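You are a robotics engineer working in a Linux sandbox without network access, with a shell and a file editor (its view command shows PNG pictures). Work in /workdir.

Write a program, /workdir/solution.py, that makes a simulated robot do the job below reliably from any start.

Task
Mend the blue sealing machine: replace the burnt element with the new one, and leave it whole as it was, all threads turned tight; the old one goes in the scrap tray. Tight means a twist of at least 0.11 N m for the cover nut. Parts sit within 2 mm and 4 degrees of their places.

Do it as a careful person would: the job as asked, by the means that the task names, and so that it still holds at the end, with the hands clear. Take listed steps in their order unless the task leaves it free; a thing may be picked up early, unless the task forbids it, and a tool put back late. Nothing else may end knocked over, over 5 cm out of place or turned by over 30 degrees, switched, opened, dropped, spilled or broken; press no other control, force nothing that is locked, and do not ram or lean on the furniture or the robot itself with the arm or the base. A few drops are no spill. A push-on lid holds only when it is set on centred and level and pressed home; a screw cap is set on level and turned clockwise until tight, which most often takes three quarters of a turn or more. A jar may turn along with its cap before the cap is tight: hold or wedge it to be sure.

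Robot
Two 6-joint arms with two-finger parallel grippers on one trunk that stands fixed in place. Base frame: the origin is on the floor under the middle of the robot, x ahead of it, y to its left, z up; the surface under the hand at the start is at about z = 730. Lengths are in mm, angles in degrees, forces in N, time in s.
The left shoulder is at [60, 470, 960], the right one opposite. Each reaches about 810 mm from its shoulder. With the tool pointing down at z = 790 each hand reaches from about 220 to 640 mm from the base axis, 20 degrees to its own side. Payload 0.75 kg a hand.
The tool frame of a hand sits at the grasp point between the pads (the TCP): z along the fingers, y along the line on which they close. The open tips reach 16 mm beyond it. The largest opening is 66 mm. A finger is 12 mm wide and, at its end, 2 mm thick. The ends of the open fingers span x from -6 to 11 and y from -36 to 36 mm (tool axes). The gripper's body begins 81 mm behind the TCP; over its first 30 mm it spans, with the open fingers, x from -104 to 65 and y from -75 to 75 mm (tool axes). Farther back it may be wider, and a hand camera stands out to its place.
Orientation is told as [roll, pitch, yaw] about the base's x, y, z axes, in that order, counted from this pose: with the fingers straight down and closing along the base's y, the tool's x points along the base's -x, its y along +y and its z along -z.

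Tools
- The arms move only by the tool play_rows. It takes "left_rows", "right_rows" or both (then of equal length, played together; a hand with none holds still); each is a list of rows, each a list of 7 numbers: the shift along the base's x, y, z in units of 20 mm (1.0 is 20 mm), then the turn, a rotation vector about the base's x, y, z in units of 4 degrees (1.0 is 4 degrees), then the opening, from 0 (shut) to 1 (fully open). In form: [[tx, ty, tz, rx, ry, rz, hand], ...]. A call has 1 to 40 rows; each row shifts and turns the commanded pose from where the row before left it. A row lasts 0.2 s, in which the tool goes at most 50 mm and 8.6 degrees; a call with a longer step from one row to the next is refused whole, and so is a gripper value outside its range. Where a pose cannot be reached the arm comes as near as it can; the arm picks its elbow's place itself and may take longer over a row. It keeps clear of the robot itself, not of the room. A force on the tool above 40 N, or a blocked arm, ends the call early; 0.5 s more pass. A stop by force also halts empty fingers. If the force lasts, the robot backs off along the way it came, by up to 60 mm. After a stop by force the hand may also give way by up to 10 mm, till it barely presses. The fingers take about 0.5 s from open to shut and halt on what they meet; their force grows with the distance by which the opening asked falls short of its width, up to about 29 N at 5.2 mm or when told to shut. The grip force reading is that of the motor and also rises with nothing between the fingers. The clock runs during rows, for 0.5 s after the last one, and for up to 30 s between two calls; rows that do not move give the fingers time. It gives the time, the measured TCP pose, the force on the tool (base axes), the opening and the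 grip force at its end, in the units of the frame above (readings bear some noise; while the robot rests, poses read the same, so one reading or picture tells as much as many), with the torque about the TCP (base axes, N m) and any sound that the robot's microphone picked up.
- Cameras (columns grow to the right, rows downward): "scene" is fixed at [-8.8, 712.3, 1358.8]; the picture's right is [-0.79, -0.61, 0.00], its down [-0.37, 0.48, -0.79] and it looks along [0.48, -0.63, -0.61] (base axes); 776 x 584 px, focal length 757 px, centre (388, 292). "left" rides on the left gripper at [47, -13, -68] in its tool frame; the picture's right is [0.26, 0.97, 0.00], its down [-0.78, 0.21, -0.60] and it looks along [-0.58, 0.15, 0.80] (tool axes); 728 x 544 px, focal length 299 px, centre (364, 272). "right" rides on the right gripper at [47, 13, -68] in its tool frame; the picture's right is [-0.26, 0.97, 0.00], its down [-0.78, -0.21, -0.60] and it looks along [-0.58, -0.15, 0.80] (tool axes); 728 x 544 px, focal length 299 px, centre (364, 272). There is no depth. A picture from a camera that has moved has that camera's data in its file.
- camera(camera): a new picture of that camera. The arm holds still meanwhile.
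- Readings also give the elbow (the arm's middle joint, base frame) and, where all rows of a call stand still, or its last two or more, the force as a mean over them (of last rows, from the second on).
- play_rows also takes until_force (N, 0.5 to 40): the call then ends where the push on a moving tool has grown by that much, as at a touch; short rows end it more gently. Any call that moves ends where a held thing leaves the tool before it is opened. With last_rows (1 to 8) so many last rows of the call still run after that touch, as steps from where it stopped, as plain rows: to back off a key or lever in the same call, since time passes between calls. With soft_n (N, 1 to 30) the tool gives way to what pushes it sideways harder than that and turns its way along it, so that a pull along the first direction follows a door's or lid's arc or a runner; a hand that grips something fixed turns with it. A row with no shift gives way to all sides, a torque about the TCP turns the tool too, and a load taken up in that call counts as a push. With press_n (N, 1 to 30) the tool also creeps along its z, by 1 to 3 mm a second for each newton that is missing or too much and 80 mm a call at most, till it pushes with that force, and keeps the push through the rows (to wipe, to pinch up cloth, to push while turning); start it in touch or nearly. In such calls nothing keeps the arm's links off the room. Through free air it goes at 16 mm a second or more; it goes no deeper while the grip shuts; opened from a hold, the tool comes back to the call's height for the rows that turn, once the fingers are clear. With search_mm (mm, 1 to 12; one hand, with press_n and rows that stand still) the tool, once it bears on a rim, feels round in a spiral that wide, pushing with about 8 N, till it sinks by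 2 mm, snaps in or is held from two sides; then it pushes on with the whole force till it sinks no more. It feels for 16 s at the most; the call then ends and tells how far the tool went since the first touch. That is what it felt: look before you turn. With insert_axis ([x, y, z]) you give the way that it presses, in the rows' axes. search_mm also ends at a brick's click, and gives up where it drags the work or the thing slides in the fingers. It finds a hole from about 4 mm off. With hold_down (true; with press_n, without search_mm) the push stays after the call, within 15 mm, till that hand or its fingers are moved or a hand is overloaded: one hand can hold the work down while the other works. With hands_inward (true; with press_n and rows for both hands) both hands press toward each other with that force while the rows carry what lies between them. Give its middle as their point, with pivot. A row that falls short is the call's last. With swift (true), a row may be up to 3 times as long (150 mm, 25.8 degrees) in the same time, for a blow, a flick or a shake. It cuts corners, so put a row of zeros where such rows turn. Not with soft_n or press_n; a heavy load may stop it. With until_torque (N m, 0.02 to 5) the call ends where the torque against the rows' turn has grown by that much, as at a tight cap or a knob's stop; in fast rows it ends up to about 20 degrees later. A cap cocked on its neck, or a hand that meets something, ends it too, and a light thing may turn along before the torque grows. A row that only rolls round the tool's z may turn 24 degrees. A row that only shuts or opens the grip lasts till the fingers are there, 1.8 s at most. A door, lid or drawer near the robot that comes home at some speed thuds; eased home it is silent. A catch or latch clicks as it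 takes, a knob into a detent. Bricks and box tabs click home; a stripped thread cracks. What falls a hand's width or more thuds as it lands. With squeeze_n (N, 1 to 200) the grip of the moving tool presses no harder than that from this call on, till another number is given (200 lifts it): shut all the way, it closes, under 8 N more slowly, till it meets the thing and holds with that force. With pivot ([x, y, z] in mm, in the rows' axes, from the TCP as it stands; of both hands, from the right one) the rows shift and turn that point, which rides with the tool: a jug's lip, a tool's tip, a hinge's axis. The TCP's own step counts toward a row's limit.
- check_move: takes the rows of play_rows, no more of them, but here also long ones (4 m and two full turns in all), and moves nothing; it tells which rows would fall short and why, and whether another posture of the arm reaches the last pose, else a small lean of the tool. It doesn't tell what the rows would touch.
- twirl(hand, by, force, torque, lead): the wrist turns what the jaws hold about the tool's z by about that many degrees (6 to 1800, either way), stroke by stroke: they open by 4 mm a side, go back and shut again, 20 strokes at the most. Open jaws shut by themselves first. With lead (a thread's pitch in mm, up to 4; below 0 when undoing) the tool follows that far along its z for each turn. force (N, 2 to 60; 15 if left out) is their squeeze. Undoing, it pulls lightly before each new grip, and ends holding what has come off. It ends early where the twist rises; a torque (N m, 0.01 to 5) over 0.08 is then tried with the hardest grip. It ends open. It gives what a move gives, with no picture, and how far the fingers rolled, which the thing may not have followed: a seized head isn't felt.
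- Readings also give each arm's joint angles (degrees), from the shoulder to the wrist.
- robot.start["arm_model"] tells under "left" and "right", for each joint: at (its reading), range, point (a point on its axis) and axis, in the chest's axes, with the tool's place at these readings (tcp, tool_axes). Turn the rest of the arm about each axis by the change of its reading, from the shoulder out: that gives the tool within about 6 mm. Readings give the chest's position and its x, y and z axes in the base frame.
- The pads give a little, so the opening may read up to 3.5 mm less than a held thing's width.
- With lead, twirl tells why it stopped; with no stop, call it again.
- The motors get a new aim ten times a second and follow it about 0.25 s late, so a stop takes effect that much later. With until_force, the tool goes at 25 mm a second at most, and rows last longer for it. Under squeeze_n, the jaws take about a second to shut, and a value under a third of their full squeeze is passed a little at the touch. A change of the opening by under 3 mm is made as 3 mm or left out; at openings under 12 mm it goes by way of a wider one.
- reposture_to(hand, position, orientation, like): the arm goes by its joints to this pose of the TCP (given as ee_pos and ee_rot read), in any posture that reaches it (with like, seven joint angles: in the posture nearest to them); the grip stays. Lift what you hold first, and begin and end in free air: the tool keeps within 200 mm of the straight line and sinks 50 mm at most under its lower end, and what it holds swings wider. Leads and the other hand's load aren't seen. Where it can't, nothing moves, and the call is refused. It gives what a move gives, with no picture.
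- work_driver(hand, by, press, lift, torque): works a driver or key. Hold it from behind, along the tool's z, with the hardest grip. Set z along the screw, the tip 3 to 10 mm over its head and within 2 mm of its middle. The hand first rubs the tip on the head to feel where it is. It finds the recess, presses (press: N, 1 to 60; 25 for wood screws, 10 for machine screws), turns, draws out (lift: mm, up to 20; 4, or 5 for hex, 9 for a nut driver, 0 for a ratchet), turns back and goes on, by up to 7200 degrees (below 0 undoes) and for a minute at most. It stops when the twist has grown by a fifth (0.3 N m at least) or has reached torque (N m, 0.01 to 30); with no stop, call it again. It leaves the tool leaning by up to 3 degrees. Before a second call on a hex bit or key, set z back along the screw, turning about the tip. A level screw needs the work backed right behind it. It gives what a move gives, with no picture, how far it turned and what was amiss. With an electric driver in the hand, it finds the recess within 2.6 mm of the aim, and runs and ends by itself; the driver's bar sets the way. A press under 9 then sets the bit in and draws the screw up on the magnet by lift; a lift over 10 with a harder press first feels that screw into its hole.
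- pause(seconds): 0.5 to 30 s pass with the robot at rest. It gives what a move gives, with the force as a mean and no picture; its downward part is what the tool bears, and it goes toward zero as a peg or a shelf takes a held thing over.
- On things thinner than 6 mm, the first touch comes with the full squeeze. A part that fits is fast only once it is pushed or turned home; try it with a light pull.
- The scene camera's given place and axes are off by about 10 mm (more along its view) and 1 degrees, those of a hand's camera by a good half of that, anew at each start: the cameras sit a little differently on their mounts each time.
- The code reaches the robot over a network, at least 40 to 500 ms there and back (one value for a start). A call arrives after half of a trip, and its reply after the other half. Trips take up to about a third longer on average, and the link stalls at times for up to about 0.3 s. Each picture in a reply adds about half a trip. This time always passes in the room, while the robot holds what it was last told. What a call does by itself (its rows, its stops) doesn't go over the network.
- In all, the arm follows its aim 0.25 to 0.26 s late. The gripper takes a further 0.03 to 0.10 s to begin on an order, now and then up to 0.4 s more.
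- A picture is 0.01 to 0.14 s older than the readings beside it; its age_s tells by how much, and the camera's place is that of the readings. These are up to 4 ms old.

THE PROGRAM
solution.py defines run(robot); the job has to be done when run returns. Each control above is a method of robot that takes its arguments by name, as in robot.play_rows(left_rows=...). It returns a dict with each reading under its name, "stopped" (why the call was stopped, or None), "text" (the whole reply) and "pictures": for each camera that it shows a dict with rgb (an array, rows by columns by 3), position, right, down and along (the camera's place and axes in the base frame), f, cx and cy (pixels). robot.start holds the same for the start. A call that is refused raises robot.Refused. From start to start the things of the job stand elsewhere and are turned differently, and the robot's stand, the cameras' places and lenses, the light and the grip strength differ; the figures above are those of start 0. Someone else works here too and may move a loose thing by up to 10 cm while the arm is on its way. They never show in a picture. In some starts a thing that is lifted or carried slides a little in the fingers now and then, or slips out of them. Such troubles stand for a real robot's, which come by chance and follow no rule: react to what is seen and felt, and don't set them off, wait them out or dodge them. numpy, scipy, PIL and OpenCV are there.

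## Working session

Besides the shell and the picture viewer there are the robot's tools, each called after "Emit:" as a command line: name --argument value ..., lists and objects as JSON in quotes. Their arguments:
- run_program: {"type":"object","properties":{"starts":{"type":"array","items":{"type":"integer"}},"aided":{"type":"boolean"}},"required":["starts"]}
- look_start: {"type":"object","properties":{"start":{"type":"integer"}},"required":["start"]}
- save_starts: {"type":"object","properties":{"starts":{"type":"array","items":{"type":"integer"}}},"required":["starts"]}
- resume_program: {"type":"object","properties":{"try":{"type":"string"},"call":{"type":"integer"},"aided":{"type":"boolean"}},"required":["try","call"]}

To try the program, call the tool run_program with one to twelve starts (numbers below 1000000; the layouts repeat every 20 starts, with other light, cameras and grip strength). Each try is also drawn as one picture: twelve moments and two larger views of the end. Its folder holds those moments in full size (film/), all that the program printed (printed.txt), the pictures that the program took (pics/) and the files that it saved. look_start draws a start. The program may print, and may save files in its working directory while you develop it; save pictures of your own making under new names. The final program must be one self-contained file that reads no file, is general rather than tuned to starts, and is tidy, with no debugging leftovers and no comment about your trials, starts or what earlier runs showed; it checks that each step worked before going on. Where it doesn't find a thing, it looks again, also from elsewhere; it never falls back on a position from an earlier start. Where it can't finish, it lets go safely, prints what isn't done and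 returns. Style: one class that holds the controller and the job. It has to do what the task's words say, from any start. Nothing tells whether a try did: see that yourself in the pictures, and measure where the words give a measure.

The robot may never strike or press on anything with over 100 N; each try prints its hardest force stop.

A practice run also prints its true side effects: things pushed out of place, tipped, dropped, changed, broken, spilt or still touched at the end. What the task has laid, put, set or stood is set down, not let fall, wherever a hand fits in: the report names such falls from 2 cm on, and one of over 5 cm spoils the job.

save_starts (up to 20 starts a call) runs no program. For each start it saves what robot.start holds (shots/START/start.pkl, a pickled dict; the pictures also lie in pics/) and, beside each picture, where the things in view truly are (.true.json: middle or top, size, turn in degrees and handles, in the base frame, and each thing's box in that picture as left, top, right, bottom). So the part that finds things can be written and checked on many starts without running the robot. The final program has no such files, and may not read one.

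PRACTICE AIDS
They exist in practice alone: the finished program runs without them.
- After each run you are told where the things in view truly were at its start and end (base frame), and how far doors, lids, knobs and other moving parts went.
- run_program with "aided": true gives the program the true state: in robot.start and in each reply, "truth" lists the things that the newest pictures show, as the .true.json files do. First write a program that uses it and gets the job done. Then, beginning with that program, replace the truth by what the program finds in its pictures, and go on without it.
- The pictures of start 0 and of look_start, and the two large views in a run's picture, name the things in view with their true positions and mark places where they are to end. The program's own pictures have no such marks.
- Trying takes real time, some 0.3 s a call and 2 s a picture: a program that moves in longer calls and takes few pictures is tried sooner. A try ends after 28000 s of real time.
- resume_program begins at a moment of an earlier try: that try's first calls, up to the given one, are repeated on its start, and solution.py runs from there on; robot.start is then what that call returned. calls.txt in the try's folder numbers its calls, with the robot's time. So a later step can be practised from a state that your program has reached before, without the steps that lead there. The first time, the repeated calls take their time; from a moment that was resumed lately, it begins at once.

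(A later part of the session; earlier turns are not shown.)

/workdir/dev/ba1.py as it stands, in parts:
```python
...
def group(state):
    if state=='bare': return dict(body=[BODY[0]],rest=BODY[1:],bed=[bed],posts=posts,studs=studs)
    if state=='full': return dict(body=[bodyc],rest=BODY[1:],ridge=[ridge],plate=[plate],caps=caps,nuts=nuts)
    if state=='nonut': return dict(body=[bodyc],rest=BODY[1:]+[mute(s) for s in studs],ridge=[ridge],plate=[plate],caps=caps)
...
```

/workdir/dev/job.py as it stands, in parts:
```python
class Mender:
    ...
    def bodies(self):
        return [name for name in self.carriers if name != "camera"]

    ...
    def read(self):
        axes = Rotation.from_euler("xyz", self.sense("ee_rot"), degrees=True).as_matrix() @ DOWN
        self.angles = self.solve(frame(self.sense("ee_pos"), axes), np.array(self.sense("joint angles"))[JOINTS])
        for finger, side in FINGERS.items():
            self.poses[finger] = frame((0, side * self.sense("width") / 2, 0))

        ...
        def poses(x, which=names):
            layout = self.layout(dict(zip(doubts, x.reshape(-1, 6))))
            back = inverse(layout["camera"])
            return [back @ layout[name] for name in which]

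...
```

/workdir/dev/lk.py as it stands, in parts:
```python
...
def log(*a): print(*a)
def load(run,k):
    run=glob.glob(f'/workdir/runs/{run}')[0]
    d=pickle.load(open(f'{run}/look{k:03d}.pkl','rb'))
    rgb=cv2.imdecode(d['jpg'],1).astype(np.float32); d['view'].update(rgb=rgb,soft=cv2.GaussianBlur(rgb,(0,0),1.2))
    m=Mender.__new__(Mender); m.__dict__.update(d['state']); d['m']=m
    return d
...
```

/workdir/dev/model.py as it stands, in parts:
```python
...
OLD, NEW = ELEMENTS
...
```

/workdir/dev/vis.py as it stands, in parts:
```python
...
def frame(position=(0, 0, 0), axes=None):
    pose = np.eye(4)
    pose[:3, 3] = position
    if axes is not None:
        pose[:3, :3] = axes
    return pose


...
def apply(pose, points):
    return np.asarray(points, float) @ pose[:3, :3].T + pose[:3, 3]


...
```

```bash
cd /workdir; for r in 203 204; do echo "=== $r"; awk '/checkpoint scrap_oldelement/{f=1} f{print} /checkpoint fit_cap1/{if(f) exit}' runs/056_start$r/log.txt | cut -c1-230 | head -120; done
```

```text
=== 203
== checkpoint scrap_oldelement 361 644.2
      . [362] t=649.1 p=[-104.52  107.74  149.12] yaw=0.1 tilt=[ 0.76 -0.71] F=[4.7, -5.2, -2.0] M=[0.04, 0.08, 0.13] w=65.8 g=0.0 lag=[-0.6   0.31  0.46  0.37 -0.14 -0.85]
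look 84 [363] board:0.97/376[-0.64 -0.13  0.01] sealer:0.99/120[ 0.97 -0.03  0.07] new element:0.95/256[ 0.    0.1  -0.39 -0.07]
      . [364] t=656.9 p=[-113.05  159.79   58.05] yaw=-89.7 tilt=[-0.08 -0.38] F=[-0.1, -1.4, 1.6] M=[0.06, 0.1, 0.05] w=25.9 g=0.0 lag=[ 0.63  1.75  0.65 -0.78 -1.39  1.03]
look 85 [365] board:0.90/185[-0.7  -0.07 -0.03] sealer:0.33/11[1.02 0.21 0.28] new element:0.93/175[-0.08 -0.33 -0.58 -0.  ]
      . [366] t=658.4 p=[-113.33  156.75   42.  ] yaw=-90.1 tilt=[-0.29 -0.36] F=[1.0, 1.3, 3.9] M=[0.06, 0.08, -0.07] w=25.9 g=0.0 lag=[ 0.92  0.71  0.9  -1.46 -0.59  2.09]
      . [367] t=659.5 p=[-113.31  156.87   42.35] yaw=-89.9 tilt=[ 0.22 -0.13] F=[3.8, -2.2, -4.8] M=[0.06, 0.09, -0.05] w=25.9 g=0.1 lag=[ 0.55 -0.37  0.67 -0.44 -0.26  0.61]
      . [368] t=660.7 p=[-117.42  158.73   40.48] yaw=-90.3 tilt=[-0.06  0.39] F=[2.1, 0.2, 3.8] M=[0.05, 0.05, -0.12] w=25.9 g=0.1 lag=[ 0.17  0.81  0.09  0.34  0.15 -0.08]
look 86 [369] board:0.85/201[-0.65  0.02 -0.03] sealer:0.00/0[0. 0. 0.] new element:0.85/201[-0.06  0.03 -0.45 -0.03]
      . [370] t=662.1 p=[-116.27  158.08   26.64] yaw=-89.8 tilt=[-0.13  0.18] F=[-3.0, 2.1, 2.1] M=[0.04, 0.0, 0.06] w=25.9 g=0.1 lag=[-0.08  0.8  -0.36  0.55 -0.03 -0.78]
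      . [371] t=663.3 p=[-115.67  157.14   28.42] yaw=-90.6 tilt=[-0.03 -0.06] F=[-0.4, 0.4, -5.7] M=[0.01, 0.06, -0.05] w=25.9 g=0.1 lag=[-0.13  0.02 -0.49  0.28 -0.06 -0.01]
      . [372] t=664.5 p=[-114.03  156.62   26.7 ] yaw=-90.4 tilt=[ 0.37 -0.24] F=[-2.2, 0.6, 3.7] M=[0.03, 0.09, -0.05] w=25.9 g=0.0 lag=[-0.12  0.77 -0.61 -0.07  0.56  0.53]
look 87 [373] board:0.83/191[-0.57  0.08 -0.04] sealer:0.00/0[0. 0. 0.] new element:0.83/191[ 0.41  0.43 -0.39  0.1 ]
      . [374] t=666.1 p=[-113.53  157.08   26.43] yaw=-90.1 tilt=[ 0.47 -0.19] F=[-2.0, 2.8, 2.2] M=[-0.07, 0.04, -0.06] w=12.8 g=33.2 lag=[-0.1   0.75 -0.53  0.33  0.34 -0.11]
      . [375] t=668.9 p=[-113.51  155.96   43.9 ] yaw=-90.2 tilt=[ 0.31 -0.5 ] F=[-1.2, -1.7, -6.0] M=[-0.02, -0.11, 0.05] w=12.8 g=33.1 lag=[ 0.05 -0.17 -0.41 -0.36 -0.05  0.63]
      . [376] t=673.5 p=[ 0.02 50.21 97.72] yaw=-89.4 tilt=[0.31 0.14] F=[0.6, -1.0, 2.8] M=[0.0, 0.04, 0.06] w=12.8 g=33.9 lag=[ 0.41  0.63 -0.05 -0.15  0.04  0.09]
look 88 [377] board:0.97/118[-0.32  0.12  0.07] sealer:0.97/118[ 0.04 -0.45  0.01] new element:0.85/128[-0.63  0.35 -0.17  2.3   0.03 -0.52]
      . [378] t=675.1 p=[-1.93 48.32 86.32] yaw=-89.6 tilt=[ 0.26 -2.01] F=[1.3, -1.6, 5.5] M=[0.33, 0.01, 0.08] w=12.8 g=33.5 lag=[-0.25  0.54 -0.05  0.46 -0.01 -0.51]
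      . [379] t=676.3 p=[-1.73 47.97 87.94] yaw=-89.6 tilt=[ 0.05 -2.33] F=[2.9, -2.1, -4.9] M=[0.11, 0.06, 0.06] w=12.8 g=32.9 lag=[-0.29 -0.61 -0.61  0.27 -0.14 -0.31]
      . [380] t=677.5 p=[ 1.36 48.82 89.98] yaw=-89.4 tilt=[ 0.66 -2.32] F=[2.7, -2.7, -4.2] M=[0.01, 0.11, -0.07] w=12.8 g=33.1 lag=[-0.15 -0.57 -0.45  0.25 -0.27  0.18]
      . [381] t=679.6 p=[ 0.94 47.54 82.8 ] yaw=-89.2 tilt=[ 0.68 -2.6 ] F=[1.4, 0.9, 4.5] M=[-0.12, 0.1, 0.07] w=12.8 g=33.4 lag=[ 0.19  0.74  0.19  0.45 -0.16 -0.66]
      . [382] t=682.0 p=[ 1.27 47.56 77.9 ] yaw=-89.3 tilt=[ 0.68 -2.59] F=[-3.0, 2.6, 17.8] M=[0.4, 0.24, 0.16] w=12.8 g=33.0 lag=[ 0.05  1.47  0.22  0.49 -0.84 -0.83]
      . [383] t=683.2 p=[ 1.06 47.64 78.21] yaw=-89.3 tilt=[ 0.58 -2.59] F=[-1.6, -1.1, 1.3] M=[0.01, -0.07, 0.07] w=12.8 g=32.8 lag=[ 0.02  0.03  0.03 -0.08 -0.14  0.08]
      . [384] t=684.5 p=[ 1.06 47.64 78.21] yaw=-89.3 tilt=[ 0.58 -2.59] F=[-1.4, 0.5, -0.7] M=[-0.05, -0.02, 0.05] w=25.9 g=0.0 lag=[ 0.02  0.03  0.03 -0.08 -0.14  0.08]
      . [385] t=686.3 p=[-0.12 49.14 99.71] yaw=-89.6 tilt=[ 0.24 -2.15] F=[-0.3, -0.8, -5.0] M=[-0.08, -0.04, -0.06] w=25.9 g=0.0 lag=[ 0.05 -0.71 -0.36 -0.02 -0.37  0.56]
      . [386] t=687.9 p=[ -2.2   50.09 143.76] yaw=-89.9 tilt=[ 0.16 -2.25] F=[1.5, 0.6, -4.9] M=[-0.11, -0.06, -0.07] w=25.9 g=0.1 lag=[ 0.09 -0.47 -1.   -0.4   0.31  0.91]
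      . [387] t=693.9 p=[ 11.3    0.86 145.76] yaw=0.3 tilt=[0.08 0.99] F=[-5.1, 6.9, -0.2] M=[-0.12, -0.02, -0.09] w=65.8 g=0.0 lag=[ 0.05  0.24  0.18  0.51 -0.65 -0.23]
look 89 [388] board:0.70/558[-0.62 -0.09  0.2 ] sealer:0.70/558[-0.34  0.61  0.01] new element:0.46/278[ 1.51  0.05  1.07 -0.97  0.  ]
   truth 
== checkpoint fit_newelement 388 693.9
      . [389] t=697.0 p=[-63.19  87.42 149.17] yaw=0.4 tilt=[ 0.61 -0.33] F=[5.2, -6.2, -2.0] M=[0.11, 0.03, -0.01] w=65.8 g=0.1 lag=[-0.81 -0.76  1.22  0.59 -0.62 -1.26]
look 90 [390] board:0.80/174[-0.11  0.08  0.35] sealer:0.77/150[ 0.28 -0.37  0.2 ] cap 1:1.00/24[ 0.15 -0.15 -0.  ]
      . [391] t=700.0 p=[-76.56  93.97  42.69] yaw=0.6 tilt=[0.01 0.04] F=[0.8, -0.9, 3.2] M=[0.1, 0.08, 0.06] w=26.8 g=0.0 lag=[ 0.06  0.44  0.27  0.51  0.04 -0.75]
look 91 [392] board:0.87/86[0.38 0.01 0.27] sealer:0.81/45[-0.1  -0.19  0.01] cap 1:0.95/41[-0.36  0.19 -0.01]
      . [393] t=701.4 p=[-77.66  94.48  31.18] yaw=0.2 tilt=[-0.44  0.24] F=[-1.4, 0.2, 2.6] M=[-0.08, -0.07, 0.12] w=26.8 g=0.1 lag=[ 0.14  0.23  0.47  0.29 -0.31 -0.58]
      . [394] t=702.6 p=[-73.62  92.17  32.33] yaw=-0.5 tilt=[ 0.36 -0.08] F=[0.4, 0.6, -5.0] M=[-0.04, 0.04, -0.05] w=26.8 g=0.1 lag=[ 0.18 -1.06  0.16  0.25  0.    0.2 ]
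      . [395] t=703.7 p=[-75.14  93.05  34.71] yaw=0.3 tilt=[ 0.45 -0.26] F=[5.1, -3.2, -4.4] M=[0.11, 0.03, -0.16] w=26.8 g=0.0 lag=[ 0.24 -0.44  0.36  0.59  0.3  -0.12]
look 92 [396] board:0.75/87[0.3  0.05 0.32] sealer:0.59/45[-0.61 -0.3  -0.47] cap 1:0.92/42[ 0.19 -0.14 -0.02]
      . [397] t=705.1 p=[-76.38  93.55  19.62] yaw=0.2 tilt=[ 0.04 -0.06] F=[-2.9, 3.2, 3.9] M=[0.1, 0.06, 0.05] w=26.8 g=0.0 lag=[ 0.28  0.66 -0.35  0.4   0.12 -0.74]
look 93 [398] board:0.86/53[0.24 0.04 0.12] sealer:0.51/8[-0.   -0.59 -0.25] cap 1:0.88/45[ 0.01 -0.01  0.03]
      . [399] t=706.6 p=[-76.81  92.49  19.77] yaw=0.0 tilt=[-0.36 -0.37] F=[-4.4, 2.8, 2.5] M=[0.01, -0.02, 0.03] w=15.0 g=32.6 lag=[ 0.32  0.61 -0.31 -0.37  0.16  0.28]
      . [400] t=709.6 p=[-75.7   92.29  36.23] yaw=-0.5 tilt=[-0.2  -0.12] F=[-0.3, 0.4, -5.0] M=[-0.09, -0.03, -0.05] w=15.0 g=33.0 lag=[ 0.23 -0.68 -0.1   0.17  0.08  0.28]
      . [401] t=713.6 p=[ -1.86  87.81 103.63] yaw=-0.5 tilt=[-0.58 -0.09] F=[1.6, -1.5, 3.2] M=[0.08, 0.08, 0.0] w=15.0 g=32.9 lag=[-0.31  0.18  0.29  0.33  0.23 -0.39]
look 94 [402] board:0.69/239[ 2.63 -0.47 -0.31] sealer:0.69/239[ 2.44 -0.88  1.87] cap 1:0.58/28[-0.35 -0.01 -0.54]
      . [403] t=715.1 p=[-0.31 88.29 98.41] yaw=0.1 tilt=[-0.4 -0.4] F=[3.9, -3.0, -0.3] M=[0.11, 0.07, -0.16] w=15.0 g=32.9 lag=[-0.25 -0.43  0.39  0.26  0.01  0.29]
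      . [404] t=717.1 p=[-0.39 89.24 90.91] yaw=0.0 tilt=[-0.29 -0.18] F=[0.4, 0.0, 3.8] M=[0.0, 0.04, -0.07] w=15.0 g=32.8 lag=[0.08 0.63 0.29 0.25 0.06 0.01]
      . [405] t=718.8 p=[-0.1  88.58 86.62] yaw=-0.4 tilt=[-0.29 -0.38] F=[0.1, -0.1, 4.2] M=[0.02, 0.07, -0.06] w=15.0 g=32.9 lag=[-0.37  0.69  0.51  0.37 -0.1  -0.3 ]
      . [406] t=720.0 p=[ 0.11 88.59 86.21] yaw=-0.4 tilt=[-0.19 -0.48] F=[0.6, -2.1, 9.6] M=[-0.01, 0.12, 0.0] w=15.0 g=32.5 lag=[0.05 1.12 0.63 0.09 0.31 0.06]
   [407] heard: snap
      . [407] t=721.2 p=[ 0.3  88.31 85.6 ] yaw=-0.4 tilt=[-0.08 -0.48] F=[3.7, -2.5, 13.7] M=[-0.02, 0.15, 0.0] w=15.0 g=33.1 lag=[-0.03  1.52  1.01  0.26  0.31 -0.11]
   [408] heard: pop
      . [408] t=722.4 p=[ 0.31 88.59 86.4 ] yaw=-0.5 tilt=[-0.09 -0.49] F=[2.1, -2.9, 0.1] M=[-0.02, 0.09, 0.0] w=15.0 g=32.6 lag=[ 0.04  0.13 -0.   -0.01 -0.12  0.15]
      . [409] t=723.7 p=[ 0.21 88.69 86.5 ] yaw=-0.6 tilt=[-0.09 -0.49] F=[-0.8, -2.2, -0.1] M=[-0.01, -0.11, 0.06] w=26.9 g=0.0 lag=[ 0.05  0.16 -0.03 -0.01 -0.13  0.26]
      . [410] t=725.5 p=[  0.22  89.37 108.07] yaw=-0.5 tilt=[-0.12 -0.24] F=[0.5, 0.0, -5.3] M=[-0.13, -0.06, -0.04] w=26.9 g=0.1 lag=[-0.   -0.73 -0.33  0.1   0.01  0.17]
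      . [411] t=727.1 p=[ -1.42  90.44 146.53] yaw=-0.5 tilt=[-0.07 -0.32] F=[-0.4, -0.3, -5.4] M=[-0.06, -0.09, 0.0] w=26.9 g=0.1 lag=[-0.02 -0.21 -0.75 -0.16  0.08  0.35]
      . [412] t=729.1 p=[ 11.88  45.08 147.26] yaw=-0.2 tilt=[ 0.17 -0.02] F=[-5.4, 5.8, 0.7] M=[-0.09, -0.06, -0.05] w=66.0 g=0.0 lag=[ 0.46  0.72 -0.29 -0.15 -0.16  0.85]
look 95 [413] board:0.74/547[-0.27 -0.11  0.4 ] sealer:0.74/547[-2.54  1.43 -1.93] cap 1:0.78/34[ 0.04 -0.09  0.76]
   truth 
== checkpoint fit_cap1 413 729.1
=== 204
== checkpoint scrap_oldelement 355 655.9
      . [356] t=660.9 p=[-104.87  110.35  138.68] yaw=0.6 tilt=[0.2  0.07] F=[4.5, -4.9, 0.0] M=[0.07, 0.08, 0.08] w=65.9 g=0.0 lag=[-0.57 -1.47 -0.15  0.68  1.08 -1.48]
look 83 [357] board:0.98/389[-0.17 -0.02  0.07] sealer:1.00/124[1.18 0.2  0.1 ] new element:0.97/266[-0.07 -0.11 -0.21 -0.  ]
      . [358] t=668.4 p=[-115.    160.28   49.88] yaw=-90.5 tilt=[0.56 0.36] F=[1.8, 0.1, 3.3] M=[0.06, 0.11, -0.05] w=25.9 g=0.1 lag=[-0.44  0.19 -0.06  1.57  1.14 -1.27]
look 84 [359] board:0.91/275[-0.31 -0.36  0.04] sealer:0.08/12[-0.37 -0.83  0.05] new element:0.94/263[-0.24 -0.77 -0.21 -0.21]
      . [360] t=669.9 p=[-116.41  158.19   38.38] yaw=-90.0 tilt=[-0.24  0.08] F=[-2.6, 0.3, 2.9] M=[0.07, 0.03, 0.08] w=25.9 g=0.0 lag=[-0.44 -0.06 -0.45  0.26  0.66 -0.66]
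      . [361] t=671.2 p=[-116.12  158.87   41.31] yaw=-90.4 tilt=[-0.15  0.29] F=[-2.1, 0.9, -3.7] M=[-0.01, -0.01, 0.08] w=25.9 g=0.2 lag=[-0.45 -0.77 -0.71  0.21  0.2  -0.66]
      . [362] t=672.4 p=[-116.51  157.89   39.68] yaw=-90.0 tilt=[-0.44  0.08] F=[-4.8, 2.0, 3.1] M=[0.06, 0.07, 0.07] w=25.9 g=0.1 lag=[-0.41  0.13 -0.7   0.01  0.16 -0.41]
look 85 [363] board:0.88/270[-0.24 -0.39  0.07] sealer:0.00/3[0. 0. 0.] new element:0.89/267[-0.19 -0.08 -0.16 -0.02]
      . [364] t=674.0 p=[-115.1   157.38   25.29] yaw=-90.1 tilt=[-0.2   0.02] F=[-3.6, 3.0, 2.9] M=[-0.04, 0.01, -0.02] w=25.9 g=0.1 lag=[-0.1  -0.01 -0.35 -0.32  0.35  0.44]
      . [365] t=675.2 p=[-113.61  157.35   27.12] yaw=-89.7 tilt=[0.19 0.13] F=[1.6, 0.4, -5.1] M=[-0.08, -0.06, -0.06] w=25.9 g=0.1 lag=[ 0.05 -0.97 -0.03  0.16  0.39 -0.46]
      . [366] t=676.4 p=[-114.73  156.53   27.93] yaw=-90.0 tilt=[0.19 0.13] F=[4.7, -2.1, -4.0] M=[-0.02, 0.04, -0.03] w=25.9 g=0.0 lag=[-0.2  -0.76  0.19  0.66  0.26 -1.34]
look 86 [367] board:0.83/271[-0.07 -0.45  0.09] sealer:0.00/0[0. 0. 0.] new element:0.83/271[-0.2  -0.23 -0.05 -0.02]
      . [368] t=678.2 p=[-114.94  156.5    27.86] yaw=-90.0 tilt=[0.21 0.18] F=[3.0, -1.9, 0.0] M=[0.02, 0.05, 0.11] w=12.8 g=28.2 lag=[-0.23 -0.75  0.16  0.45  0.27 -0.65]
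      . [369] t=681.0 p=[-114.58  155.87   44.85] yaw=-90.4 tilt=[ 0.32 -0.01] F=[0.9, -0.9, -4.7] M=[0.06, 0.07, -0.01] w=12.8 g=27.9 lag=[-0.28 -0.65 -0.49  0.13  0.31 -0.08]
      . [370] t=685.7 p=[-1.49 49.97 98.67] yaw=-90.5 tilt=[-0.22  0.55] F=[0.6, -0.3, 3.2] M=[0.08, 0.07, -0.14] w=12.8 g=27.7 lag=[ 0.16  0.31 -0.1   0.01 -0.05  0.83]
look 87 [371] board:0.98/150[-0.21  0.05  0.2 ] sealer:0.98/150[0.29 0.89 0.04] new element:0.90/141[-0.12  0.    0.42  0.8  -0.01 -0.2 ]
      . [372] t=687.2 p=[-3.27 47.22 88.12] yaw=-89.7 tilt=[-0.49 -0.58] F=[1.2, -0.4, 2.5] M=[0.1, 0.02, -0.11] w=12.8 g=27.5 lag=[-0.41  0.17  0.04 -0.08 -0.17  0.65]
      . [373] t=688.4 p=[ 0.43 48.64 89.37] yaw=-89.2 tilt=[ 0.21 -0.64] F=[2.2, -3.4, -3.4] M=[0.09, 0.05, 0.03] w=12.8 g=27.8 lag=[-0.27 -0.98 -0.64 -0.1   0.12  0.14]
      . [374] t=690.2 p=[ 0.26 47.63 83.74] yaw=-89.7 tilt=[ 0.12 -0.74] F=[0.7, -0.6, 3.8] M=[-0.08, 0.09, 0.13] w=12.8 g=28.0 lag=[ 0.11  0.38  0.22 -0.3  -0.11 -0.15]
      . [375] t=692.7 p=[ 0.59 47.72 78.73] yaw=-89.8 tilt=[ 0.43 -0.93] F=[-1.1, 1.4, 11.5] M=[0.07, 0.16, 0.23] w=12.8 g=27.5 lag=[ 0.19  1.12  0.06 -0.42 -0.25  0.29]
      . [376] t=694.5 p=[ 0.77 47.41 78.62] yaw=-90.0 tilt=[ 0.51 -0.63] F=[-8.4, 8.1, 16.6] M=[-0.09, 0.02, 0.11] w=12.8 g=27.5 lag=[ 0.09  1.68 -0.48 -0.18 -0.57  0.46]
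      . [377] t=695.7 p=[ 0.47 47.4  78.73] yaw=-90.0 tilt=[ 0.71 -0.72] F=[5.3, -4.0, 4.4] M=[0.2, 0.09, 0.08] w=12.8 g=27.8 lag=[-0.06  0.16 -0.26  0.08  0.31 -0.11]
      . [378] t=698.0 p=[ 0.17 47.8  78.82] yaw=-90.0 tilt=[ 0.61 -0.62] F=[-2.3, 2.3, 0.0] M=[-0.06, -0.08, 0.03] w=25.9 g=0.1 lag=[-0.04  0.17 -0.25  0.09  0.16 -0.1 ]
      . [379] t=699.8 p=[-3.32 50.32 97.37] yaw=-90.0 tilt=[-0.12 -0.05] F=[-0.3, 0.7, -5.3] M=[-0.03, -0.07, -0.03] w=25.9 g=0.0 lag=[-0.09 -0.84 -0.81 -0.01  0.05 -0.04]
      . [380] t=701.5 p=[ -5.37  52.42 143.58] yaw=-89.9 tilt=[-0.12 -0.06] F=[-0.7, 0.4, -5.0] M=[-0.03, -0.11, 0.09] w=25.9 g=0.1 lag=[-0.08 -0.47 -1.44 -0.07  0.81  0.05]
      . [381] t=707.1 p=[ 10.95  -1.98 147.34] yaw=-0.4 tilt=[0.12 0.63] F=[-3.8, 4.9, 0.4] M=[0.06, 0.01, -0.16] w=65.9 g=0.1 lag=[-0.09  0.02  0.67  0.39 -0.81  0.27]
look 88 [382] board:0.73/575[-0.13  0.01 -0.01] sealer:0.73/575[ 0.53 -0.15  0.04] new element:0.49/276[ 1.07 -0.04  2.48 -1.19 -0.01]
   truth 
== checkpoint fit_newelement 382 707.1
      . [383] t=710.6 p=[-67.35 129.61 149.62] yaw=-0.3 tilt=[ 0.51 -0.36] F=[4.2, -5.8, -1.5] M=[0.07, 0.07, 0.11] w=65.9 g=0.2 lag=[-0.79 -0.55  1.24  0.43 -0.67 -0.71]
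look 89 [384] board:0.93/128[-0.36 -0.13 -0.2 ] sealer:0.92/104[-0.07 -0.46  0.01] cap 1:0.98/24[0.77 0.82 0.03]
      . [385] t=713.8 p=[-76.59 133.69  44.75] yaw=0.5 tilt=[ 0.32 -0.11] F=[1.2, -0.6, 3.3] M=[0.04, 0.1, -0.01] w=26.9 g=0.1 lag=[-0.18  0.52  0.66  0.62 -0.17 -0.77]
look 90 [386] board:0.98/97[ 0.05 -0.16  0.29] sealer:0.96/56[-0.47 -1.28 -0.09] cap 1:1.00/41[-0.81 -0.89  0.09]
      . [387] t=715.3 p=[-78.3  134.6   32.74] yaw=0.4 tilt=[0.19 0.29] F=[-4.8, 2.3, 2.5] M=[0.07, 0.07, 0.07] w=26.9 g=0.0 lag=[-0.58  0.46 -0.19  1.08 -0.25 -1.72]
look 91 [388] board:0.90/100[ 0.26 -0.01  0.02] sealer:0.85/57[-1.08 -1.38 -0.29] cap 1:0.97/43[-0.33 -0.03  0.03]
      . [389] t=716.7 p=[-79.72 134.3   18.61] yaw=-0.2 tilt=[-0.35 -0.16] F=[-1.4, 2.1, 2.1] M=[-0.05, -0.09, 0.07] w=26.9 g=0.0 lag=[ 0.14  0.44  0.43 -0.23 -0.34  0.27]
      . [390] t=717.9 p=[-77.54 133.29  20.05] yaw=-0.2 tilt=[ 0.24 -0.14] F=[0.0, 1.8, -6.4] M=[-0.08, -0.05, -0.07] w=26.9 g=0.1 lag=[ 0.12 -0.68 -0.1  -0.15 -0.24  0.36]
      . [391] t=719.1 p=[-79.75 134.48  19.43] yaw=0.3 tilt=[0.03 0.04] F=[2.2, -1.3, 1.6] M=[0.08, 0.11, -0.02] w=26.9 g=0.0 lag=[-0.16  0.67  0.27  0.38  0.   -0.15]
look 92 [392] board:0.84/96[-0.04 -0.09  0.04] sealer:0.83/50[-0.37 -1.4  -0.36] cap 1:0.85/45[ 0.32 -0.02  0.02]
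      . [393] t=720.8 p=[-79.94 133.95  19.6 ] yaw=0.5 tilt=[ 0.06 -0.07] F=[1.6, -0.1, 6.0] M=[0.11, 0.0, 0.01] w=15.0 g=28.0 lag=[-0.16  0.65  0.21  0.08  0.22 -0.1 ]
      . [394] t=723.6 p=[-79.86 133.83  36.75] yaw=0.5 tilt=[ 0.06 -0.18] F=[1.4, -0.3, -4.8] M=[-0.08, -0.08, 0.01] w=15.0 g=27.7 lag=[-0.13 -0.42 -0.13 -0.12  0.08  0.21]
      . [395] t=727.9 p=[ -2.06  89.32 102.56] yaw=-0.6 tilt=[-0.24  0.23] F=[0.6, -1.7, 3.3] M=[0.05, 0.1, 0.07] w=15.0 g=28.1 lag=[-0.16  0.2   0.4   0.06  0.15  0.15]
look 93 [396] board:0.84/241[ 1.51 -0.41 -0.  ] sealer:0.84/241[ 0.69 -0.76  1.42] cap 1:0.52/29[-0.01 -0.1  -0.51]
      . [397] t=729.4 p=[-3.04 89.26 93.99] yaw=-0.0 tilt=[-0.36 -0.07] F=[1.6, -0.1, 2.7] M=[0.04, -0.02, -0.18] w=15.0 g=27.8 lag=[0.26 0.33 0.15 0.05 0.35 0.7 ]
      . [398] t=730.6 p=[-4.32 90.48 95.08] yaw=-0.0 tilt=[-0.78  0.41] F=[0.2, 1.2, -5.2] M=[-0.1, -0.03, -0.11] w=15.0 g=28.0 lag=[ 0.36 -0.92 -0.39 -0.29 -0.16  0.83]
      . [399] t=731.8 p=[-1.49 88.18 97.52] yaw=-0.0 tilt=[0.23 0.05] F=[0.4, 0.6, -3.9] M=[0.04, 0.08, -0.07] w=15.0 g=28.5 lag=[ 0.27 -0.87 -0.44 -0.03 -0.02  0.39]
      . [400] t=733.9 p=[-1.51 86.92 91.59] yaw=-0.0 tilt=[ 0.35 -0.34] F=[0.8, -1.1, 2.5] M=[0.07, 0.07, 0.03] w=15.0 g=28.2 lag=[-0.12  0.62  0.15  0.17  0.18 -0.29]
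      . [401] t=735.9 p=[-0.69 87.34 87.06] yaw=0.1 tilt=[ 0.25 -0.25] F=[-3.5, 1.8, 5.1] M=[0.1, 0.13, 0.0] w=15.0 g=27.9 lag=[ 0.14  0.91 -0.49 -0.05 -0.    0.27]
   [402] heard: snap
      . [402] t=737.1 p=[-0.98 87.55 86.46] yaw=0.2 tilt=[ 0.25 -0.25] F=[2.2, -0.6, 11.8] M=[0.04, 0.03, 0.03] w=15.0 g=27.4 lag=[ 0.04  1.19  0.63 -0.01  0.11 -0.1 ]
      . [403] t=738.3 p=[-1.08 87.56 86.35] yaw=0.2 tilt=[ 0.15 -0.25] F=[-0.3, 0.3, 0.9] M=[-0.06, -0.09, -0.01] w=15.0 g=28.2 lag=[ 0.02 -0.04  0.04 -0.08 -0.08  0.08]
      . [404] t=739.8 p=[-1.08 87.56 86.35] yaw=0.2 tilt=[ 0.15 -0.25] F=[0.6, 1.1, -0.3] M=[0.02, -0.04, 0.0] w=27.2 g=0.1 lag=[ 0.02 -0.04  0.04 -0.08 -0.08  0.08]
      . [405] t=741.6 p=[ -2.48  88.86 107.38] yaw=0.2 tilt=[ 0.04 -0.16] F=[-1.4, 0.1, -5.2] M=[-0.03, -0.09, 0.03] w=27.2 g=0.1 lag=[-0.03 -0.54 -0.76 -0.14  0.28  0.23]
      . [406] t=743.2 p=[ -1.76  89.51 145.57] yaw=0.4 tilt=[0.23 0.05] F=[0.0, 0.0, -4.7] M=[-0.12, -0.1, -0.1] w=27.2 g=0.0 lag=[-0.11 -0.61 -0.48  0.12  0.19 -0.02]
      . [407] t=745.3 p=[  9.91  44.12 143.51] yaw=-0.2 tilt=[-0.11  0.41] F=[-6.3, 5.3, -0.7] M=[-0.12, 0.0, -0.1] w=65.9 g=0.1 lag=[ 0.12  0.34 -0.36  0.    0.05  0.44]
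look 94 [408] board:0.75/550[-0.46 -0.01  0.05] sealer:0.75/550[-1.2   1.23 -1.46] cap 1:0.86/34[ 0.02 -0.17  0.54]
   truth 
== checkpoint fit_cap1 408 745.3
```

```bash
cd /workdir; cat dev/lk.py; python3 dev/lk.py 2 1 056_start203:88,89 056_start204:87,88; grep -h -A1 "checkpoint fit_newel" -B2 runs/056_start2*/log.txt | grep look | cut -c1-200
```

```text
# offline helper: load looks, redraw, refit
import sys, pickle, glob
for _f in ('vis','model','job','debug'): exec(open(f'/workdir/dev/{_f}.py').read())
from PIL import Image
def log(*a): print(*a)
def load(run,k):
    run=glob.glob(f'/workdir/runs/{run}')[0]
    d=pickle.load(open(f'{run}/look{k:03d}.pkl','rb'))
    rgb=cv2.imdecode(d['jpg'],1).astype(np.float32); d['view'].update(rgb=rgb,soft=cv2.GaussianBlur(rgb,(0,0),1.2))
    m=Mender.__new__(Mender); m.__dict__.update(d['state']); d['m']=m
    return d
def render(d,scale=1):
    m=d['m']
    if 'spot' in d:
        name,(score,pose)=d['spot']
        im=draw(d['view'],[SHAPES[kind(name)]],[inverse(m.where('camera'))@pose],scale) if pose is not None else draw(d['view'],[],[],scale)
    else:
        im=draw(d['view'],[m.shapes(n,m.owner(n,d['doubts'])) for n in m.bodies()],d['placed'],scale)
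    cv2.putText(im,str(d['shots']),(8,im.shape[0]-10),0,.8,(255,255,0),2)
    return im
def save(ims,cols,f='/tmp/a.png',sc=1):
    ims=[cv2.resize(i,None,fx=sc,fy=sc,interpolation=cv2.INTER_AREA) for i in ims] if sc!=1 else ims
    h=max(i.shape[0] for i in ims);w=max(i.shape[1] for i in ims)
    W=np.zeros((h*((len(ims)+cols-1)//cols),w*cols,3),np.uint8)
    for j,i in enumerate(ims): W[j//cols*h:j//cols*h+i.shape[0],j%cols*w:j%cols*w+i.shape[1]]=i
    Image.fromarray(W).save(f)
if __name__=='__main__':
    # lk.py cols scale [crop=x0,y0,x1,y1] run:k,k,k ...
    cols,sc=int(sys.argv[1]),float(sys.argv[2]); ims=[]; crop=None
    for a in sys.argv[3:]:
        if a.startswith('crop='): crop=list(map(int,a[5:].split(','))); continue
        run,ks=a.split(':')
        for k in ks.split(','):
            s=max(1,int(np.ceil(sc))); d=load(run,int(k)); im=render(d,s)
            if crop: im=im[crop[1]*s:crop[3]*s,crop[0]*s:crop[2]*s].copy(); cv2.putText(im,k,(8,im.shape[0]-10),0,.8,(255,255,0),2)
            ims.append(im)
    save(ims,cols,sc=sc/s)
look 88 [368] board:0.97/538[-0.65  0.05  0.01] sealer:0.97/538[ 0.28 -0.05  0.04] new element:1.00/260[-0.72  0.06  0.15  0.22  0.06]
look 89 [375] board:0.95/462[ 0.17 -0.24 -0.03] sealer:0.95/462[ 0.08 -0.5  -0.06] new element:1.00/260[-0.15  0.09  0.22  0.24  0.02]
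look 89 [387] board:0.97/581[-0.52  0.07 -0.05] sealer:0.97/581[ 0.19 -0.51  0.08] new element:0.99/278[-0.07  0.19  0.36  0.06  0.35]
look 89 [388] board:0.70/558[-0.62 -0.09  0.2 ] sealer:0.70/558[-0.34  0.61  0.01] new element:0.46/278[ 1.51  0.05  1.07 -0.97  0.  ]
look 88 [382] board:0.73/575[-0.13  0.01 -0.01] sealer:0.73/575[ 0.53 -0.15  0.04] new element:0.49/276[ 1.07 -0.04  2.48 -1.19 -0.01]
look 89 [382] board:0.96/590[-0.7  -0.09 -0.06] sealer:0.96/590[0.57 0.39 0.09] new element:1.00/278[-0.3   0.18  0.83 -0.13  0.25]
look 88 [377] board:0.96/564[-0.4   0.01  0.09] sealer:0.96/564[ 0.33 -0.26  0.08] new element:1.00/280[ 0.34 -0.06  0.69  0.06  0.01]
look 88 [393] board:0.97/473[ 0.27  0.31 -0.02] sealer:0.97/473[0.31 0.93 0.16] new element:1.00/259[-0.24 -0.16  0.33 -0.12 -0.25]
look 95 [409] board:0.95/484[-0.14  0.1   0.15] sealer:0.95/484[-0.12 -0.2   0.1 ] new element:1.00/265[0.44 0.37 0.26 0.1  0.01]
look 90 [385] board:0.98/531[-0.24  0.01  0.09] sealer:0.98/531[-0.15  0.27 -0.02] new element:1.00/279[-0.48  0.01  0.17  0.18 -0.06]
look 92 [411] board:0.98/570[-0.22 -0.09  0.23] sealer:0.98/570[-0.24  0.52 -0.05] new element:1.00/279[-0.83 -0.32  0.24 -0.37 -0.08]
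look 92 [386] board:0.97/575[-0.32 -0.01  0.18] sealer:0.97/575[ 0.   -0.08 -0.03] new element:1.00/278[ 0.19  0.19  0.48 -0.08  0.14]
```

View /tmp/a.png

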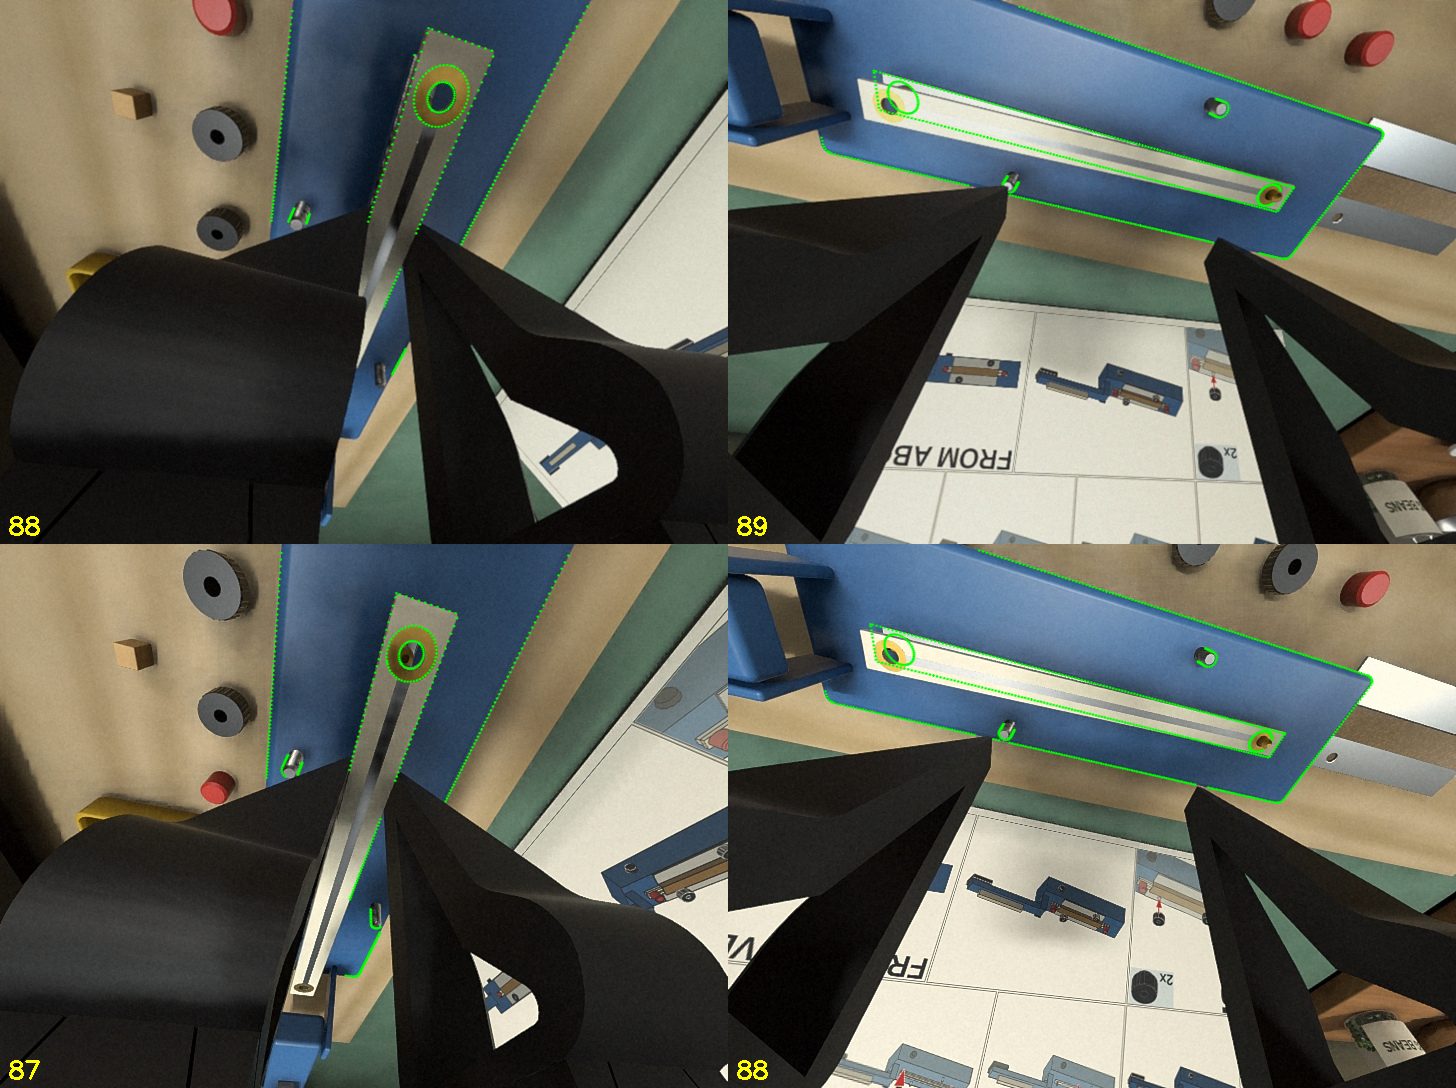

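```bash
cd /workdir; cat > /tmp/t40.py <<'EOF'
exec(open('/workdir/dev/lk.py').read().split("if __name__")[0])
import re
for run in sorted(glob.glob('/workdir/runs/046_*')+glob.glob('/workdir/runs/056_*')+glob.glob('/workdir/runs/04[0-5]_*')):
    try: t=open(run+'/log.txt').read()
    except: continue
    m=re.search(r'== checkpoint scrap_oldelement(.*?)== checkpoint fit_newelement',t,re.S)
    if not m: continue
    L=m.group(1).split('\n')
    looks=[i for i,l in enumerate(L) if l.startswith('look')]
    i=looks[-2]; k=int(L[i].split()[1])
    d=load(run.split('/')[-1],k); M=d['m']
    if M.carriers.get(NEW)!='tool': print(run,'?'); continue
    P=dict(zip(M.bodies(),d['placed']))
    inhand=M.poses['camera']@P[NEW]
    out=[]
    for l in L[i+1:looks[-1]]:
        g=re.search(r'p=\[(.*?)\] yaw=(\S+) tilt=\[(.*?)\] F=\[(.*?)\].* w=(\S+)',l)
        if not g or float(g.group(5))>20: continue
        p=np.array(g.group(1).split(),float); yaw=float(g.group(2)); tl=np.radians(np.array(g.group(3).split(),float))
        z=np.r_[tl,-np.sqrt(1-tl@tl)]; y=np.array([-np.sin(np.radians(yaw)),np.cos(np.radians(yaw)),0]); y[2]=-(y[:2]@z[:2])/z[2]; y/=np.linalg.norm(y)
        T=frame(p,np.c_[np.cross(y,z),y,z])@inhand
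        a,b=apply(T,[(0,88,0),(0,-88,0)])
        out.append((a-(0,88,0),b-(0,-88,0),apply(T,(0,48,0))[2],float(g.group(4).split(',')[2])))
    desc=[o for o in out if o[2]<72][0]
    print(run[-12:],'near',desc[0].round(1),'far',desc[1].round(1),'| end z %.1f F %.0f'%out[-2][2:], 'n',len(out),'looks',len(looks), re.search(r'new element:(\S+?)/',L[looks[-1]]).group(1), 'yaw %.0f'%yaw)
EOF
python3 /tmp/t40.py
```

```text
/041_start51 near [-0.3 -0.1 70.3] far [ 0.7 -0.1 70.9] | end z 62.9 F 9 n 6 looks 6 0.64 yaw -90
/041_start52 near [-0.1 -0.3 71. ] far [ 0.2 -0.3 70.7] | end z 62.4 F 5 n 7 looks 6 0.91 yaw -90
/041_start53 near [-0.6  0.2 70.9] far [-1.   0.2 70.7] | end z 63.5 F 8 n 7 looks 6 0.75 yaw -90
/041_start54 near [ 0.7  0.  69.7] far [ 0.4  0.  69.5] | end z 61.9 F 6 n 6 looks 6 0.62 yaw -90
/041_start55 near [-0.2  0.3 69.5] far [-0.7  0.3 69.4] | end z 62.8 F 9 n 4 looks 6 0.97 yaw -90
/041_start56 near [ 0.9 -0.9 70.8] far [ 0.5 -0.9 71.1] | end z 62.3 F 6 n 6 looks 6 0.69 yaw -90
/041_start57 near [ 0.6 -0.8 70.5] far [ 0.5 -0.8 70.4] | end z 62.3 F 8 n 5 looks 6 0.99 yaw -90
/041_start59 near [ 0.2 -0.4 70.4] far [ 0.7 -0.4 70.1] | end z 62.9 F 8 n 5 looks 6 0.68 yaw -90
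/041_start68 near [-0.3  0.5 70.2] far [-0.1  0.5 70.4] | end z 63.3 F 7 n 4 looks 6 0.89 yaw -90
/041_start70 near [-0.5  0.7 70.5] far [-0.3  0.7 70.9] | end z 64.7 F 10 n 6 looks 7 0.98 yaw -90
042_start107 near [-0.5 -0.1 71.8] far [-0.1 -0.1 71. ] | end z 62.3 F 5 n 6 looks 6 0.58 yaw -90
042_start118 near [-0.6  0.6 71. ] far [-0.7  0.6 69.7] | end z 62.7 F 8 n 4 looks 6 0.88 yaw -90
/042_start61 near [ 0.3 -0.4 70.1] far [-0.7 -0.4 70.4] | end z 61.7 F 5 n 5 looks 6 0.59 yaw -90
/042_start62 near [ 0.2  0.7 69.8] far [-0.   0.7 69. ] | end z 62.6 F 9 n 7 looks 6 0.60 yaw -90
/042_start63 near [-0.4  0.3 71.5] far [-0.9  0.3 71.4] | end z 63.0 F 9 n 7 looks 6 0.72 yaw -89
/042_start64 near [-0.1  0.1 70. ] far [-0.2  0.1 70.6] | end z 62.5 F 4 n 7 looks 6 0.85 yaw -90
/042_start65 near [-0.6  1.  70.9] far [-0.9  1.  71.1] | end z 63.2 F 9 n 5 looks 7 0.98 yaw -90
/042_start87 near [-0.6  0.1 71.8] far [-0.5  0.1 71.6] | end z 62.1 F 5 n 6 looks 6 0.80 yaw -91
/042_start90 near [-0.6  0.1 70.6] far [-1.5  0.1 71.1] | end z 61.9 F 6 n 4 looks 6 0.59 yaw -90
/042_start98 near [-0.6  0.3 71.1] far [-0.6  0.3 70.6] | end z 63.2 F 5 n 5 looks 6 0.98 yaw -90
046_start108 near [ 0.   0.7 69.8] far [ 0.4  0.7 69.5] | end z 62.8 F 8 n 6 looks 6 1.00 yaw -90
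046_start110 near [-0.1 -0.5 70.3] far [ 0.1 -0.5 70.6] | end z 62.6 F 5 n 4 looks 6 1.00 yaw -90
046_start119 near [-0.4  0.4 69.5] far [-0.6  0.4 70. ] | end z 62.7 F 8 n 4 looks 6 1.00 yaw -90
046_start127 near [ 0.4  0.7 71.2] far [ 0.2  0.7 70.7] | end z 63.2 F 6 n 4 looks 6 1.00 yaw -90
046_start128 near [-1.   0.3 68.5] far [-0.1  0.3 68.5] | end z 62.8 F 3 n 5 looks 6 1.00 yaw -90
046_start138 near [-1.   0.1 70.9] far [-0.7  0.1 69.7] | end z 62.5 F 14 n 5 looks 6 1.00 yaw -90
/046_start66 near [-1.1  0.2 69.3] far [-1.1  0.2 69.1] | end z 63.5 F 12 n 4 looks 6 1.00 yaw -90
/046_start69 near [ 0.   0.2 70. ] far [ 0.6  0.2 69.6] | end z 63.4 F 11 n 5 looks 6 1.00 yaw -90
/046_start71 near [ 0.2 -0.3 69.8] far [-0.2 -0.3 70.6] | end z 63.6 F 7 n 6 looks 6 1.00 yaw -90
/046_start72 near [ 0.   0.1 69.8] far [ 1.   0.1 70. ] | end z 63.3 F 5 n 6 looks 6 0.99 yaw -90
/046_start81 near [-0.7 -0.3 68.3] far [-0.8 -0.3 69.1] | end z 63.3 F 12 n 6 looks 6 1.00 yaw -90
/046_start84 near [-0.3 -0.6 70.1] far [ 0.2 -0.6 70.8] | end z 63.7 F 8 n 6 looks 6 1.00 yaw -90
056_start200 near [ 0.3  0.  70.7] far [ 0.1  0.  69.5] | end z 63.3 F 10 n 5 looks 6 1.00 yaw -90
056_start201 near [-0.2  0.1 69.4] far [-0.5  0.1 69.2] | end z 64.2 F 14 n 6 looks 6 1.00 yaw -90
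056_start202 near [-1.  -0.4 68. ] far [-1.  -0.4 68.3] | end z 62.9 F 16 n 4 looks 6 0.99 yaw -90
056_start203 near [ 0.7 -0.1 71.4] far [ 1.5 -0.1 71.8] | end z 66.6 F 18 n 6 looks 6 0.46 yaw -89
056_start204 near [ 0.3 -0.2 70.7] far [ 0.6 -0.2 71.1] | end z 65.7 F 17 n 6 looks 6 0.49 yaw -90
056_start205 near [-0.8  0.2 69.9] far [-0.8  0.2 70.4] | end z 63.6 F 9 n 6 looks 6 1.00 yaw -90
056_start206 near [ 0.2 -0.1 70.3] far [ 0.2 -0.1 70.6] | end z 63.6 F 11 n 5 looks 6 1.00 yaw -90
056_start207 near [-0.4  0.6 71.2] far [-0.3  0.6 70.6] | end z 63.5 F 9 n 4 looks 6 1.00 yaw -90
056_start208 near [-0.7 -0.6 69.7] far [-0.1 -0.6 69.1] | end z 63.4 F 8 n 4 looks 6 1.00 yaw -90
056_start209 near [-0.3 -0.3 70.9] far [ 1.  -0.3 71.5] | end z 62.6 F 6 n 6 looks 6 1.00 yaw -90
056_start210 near [-0.6  0.9 68. ] far [-0.8  0.9 67.6] | end z 63.3 F 7 n 4 looks 6 1.00 yaw -90
056_start211 near [ 0.1 -0.  69.8] far [-0.5 -0.  69.8] | end z 62.2 F 9 n 5 looks 6 1.00 yaw -90
```

```bash
cd /workdir; for s in fit_cap1 fit_cap2 fit_cover tighten_nut1 tighten_nut2; do echo $s; for r in runs/046_* runs/056_*; do grep -B2 "checkpoint $s" $r/log.txt | grep look | sed -E 's/.* ((cap|nut) [12]|cover):([0-9.]+)\/([0-9]+).*/\3/' | tr '\n' ' '; done; echo; done; grep -c pop runs/046_*/log.txt runs/056_*/log.txt | tr '\n' ' '
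```

```text
fit_cap1
0.63 0.68 0.66 0.67 0.68 0.72 0.89 0.89 0.84 0.85 0.82 0.85 0.83 0.93 0.85 0.78 0.86 0.88 0.81 0.74 0.70 0.78 0.69 0.86 
fit_cap2
0.98 0.97 0.99 1.00 0.97 0.96 0.88 0.82 0.84 0.81 0.76 0.72 0.88 0.77 0.89 0.74 0.78 0.81 0.71 0.98 0.99 0.65 1.00 0.68 
fit_cover
1.00 1.00 1.00 1.00 1.00 1.00 1.00 1.00 1.00 1.00 1.00 1.00 1.00 1.00 1.00 0.78 1.00 1.00 1.00 1.00 1.00 1.00 1.00 
tighten_nut1
0.99 0.93 0.95 0.96 0.94 0.93 0.88 0.85 0.85 0.87 0.91 0.87 0.87 0.88 0.85 0.83 0.86 0.86 0.93 0.93 0.94 0.87 
tighten_nut2
0.84 0.84 0.90 0.85 0.90 0.89 0.90 0.90 0.89 0.91 0.90 0.92 0.91 0.89 0.91 0.90 0.89 0.84 0.88 0.91 0.89 0.91 
runs/046_start108/log.txt:2 runs/046_start110/log.txt:2 runs/046_start119/log.txt:2 runs/046_start127/log.txt:2 runs/046_start128/log.txt:2 runs/046_start138/log.txt:2 runs/046_start66/log.txt:2 runs/046_start69/log.txt:2 runs/046_start71/log.txt:2 runs/046_start72/log.txt:2 runs/046_start81/log.txt:2 runs/046_start84/log.txt:2 runs/056_start200/log.txt:2 runs/056_start201/log.txt:2 runs/056_start202/log.txt:2 runs/056_start203/log.txt:3 runs/056_start204/log.txt:2 runs/056_start205/log.txt:2 runs/056_start206/log.txt:2 runs/056_start207/log.txt:2 runs/056_start208/log.txt:2 runs/056_start209/log.txt:2 runs/056_start210/log.txt:2 runs/056_start211/log.txt:2 
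```

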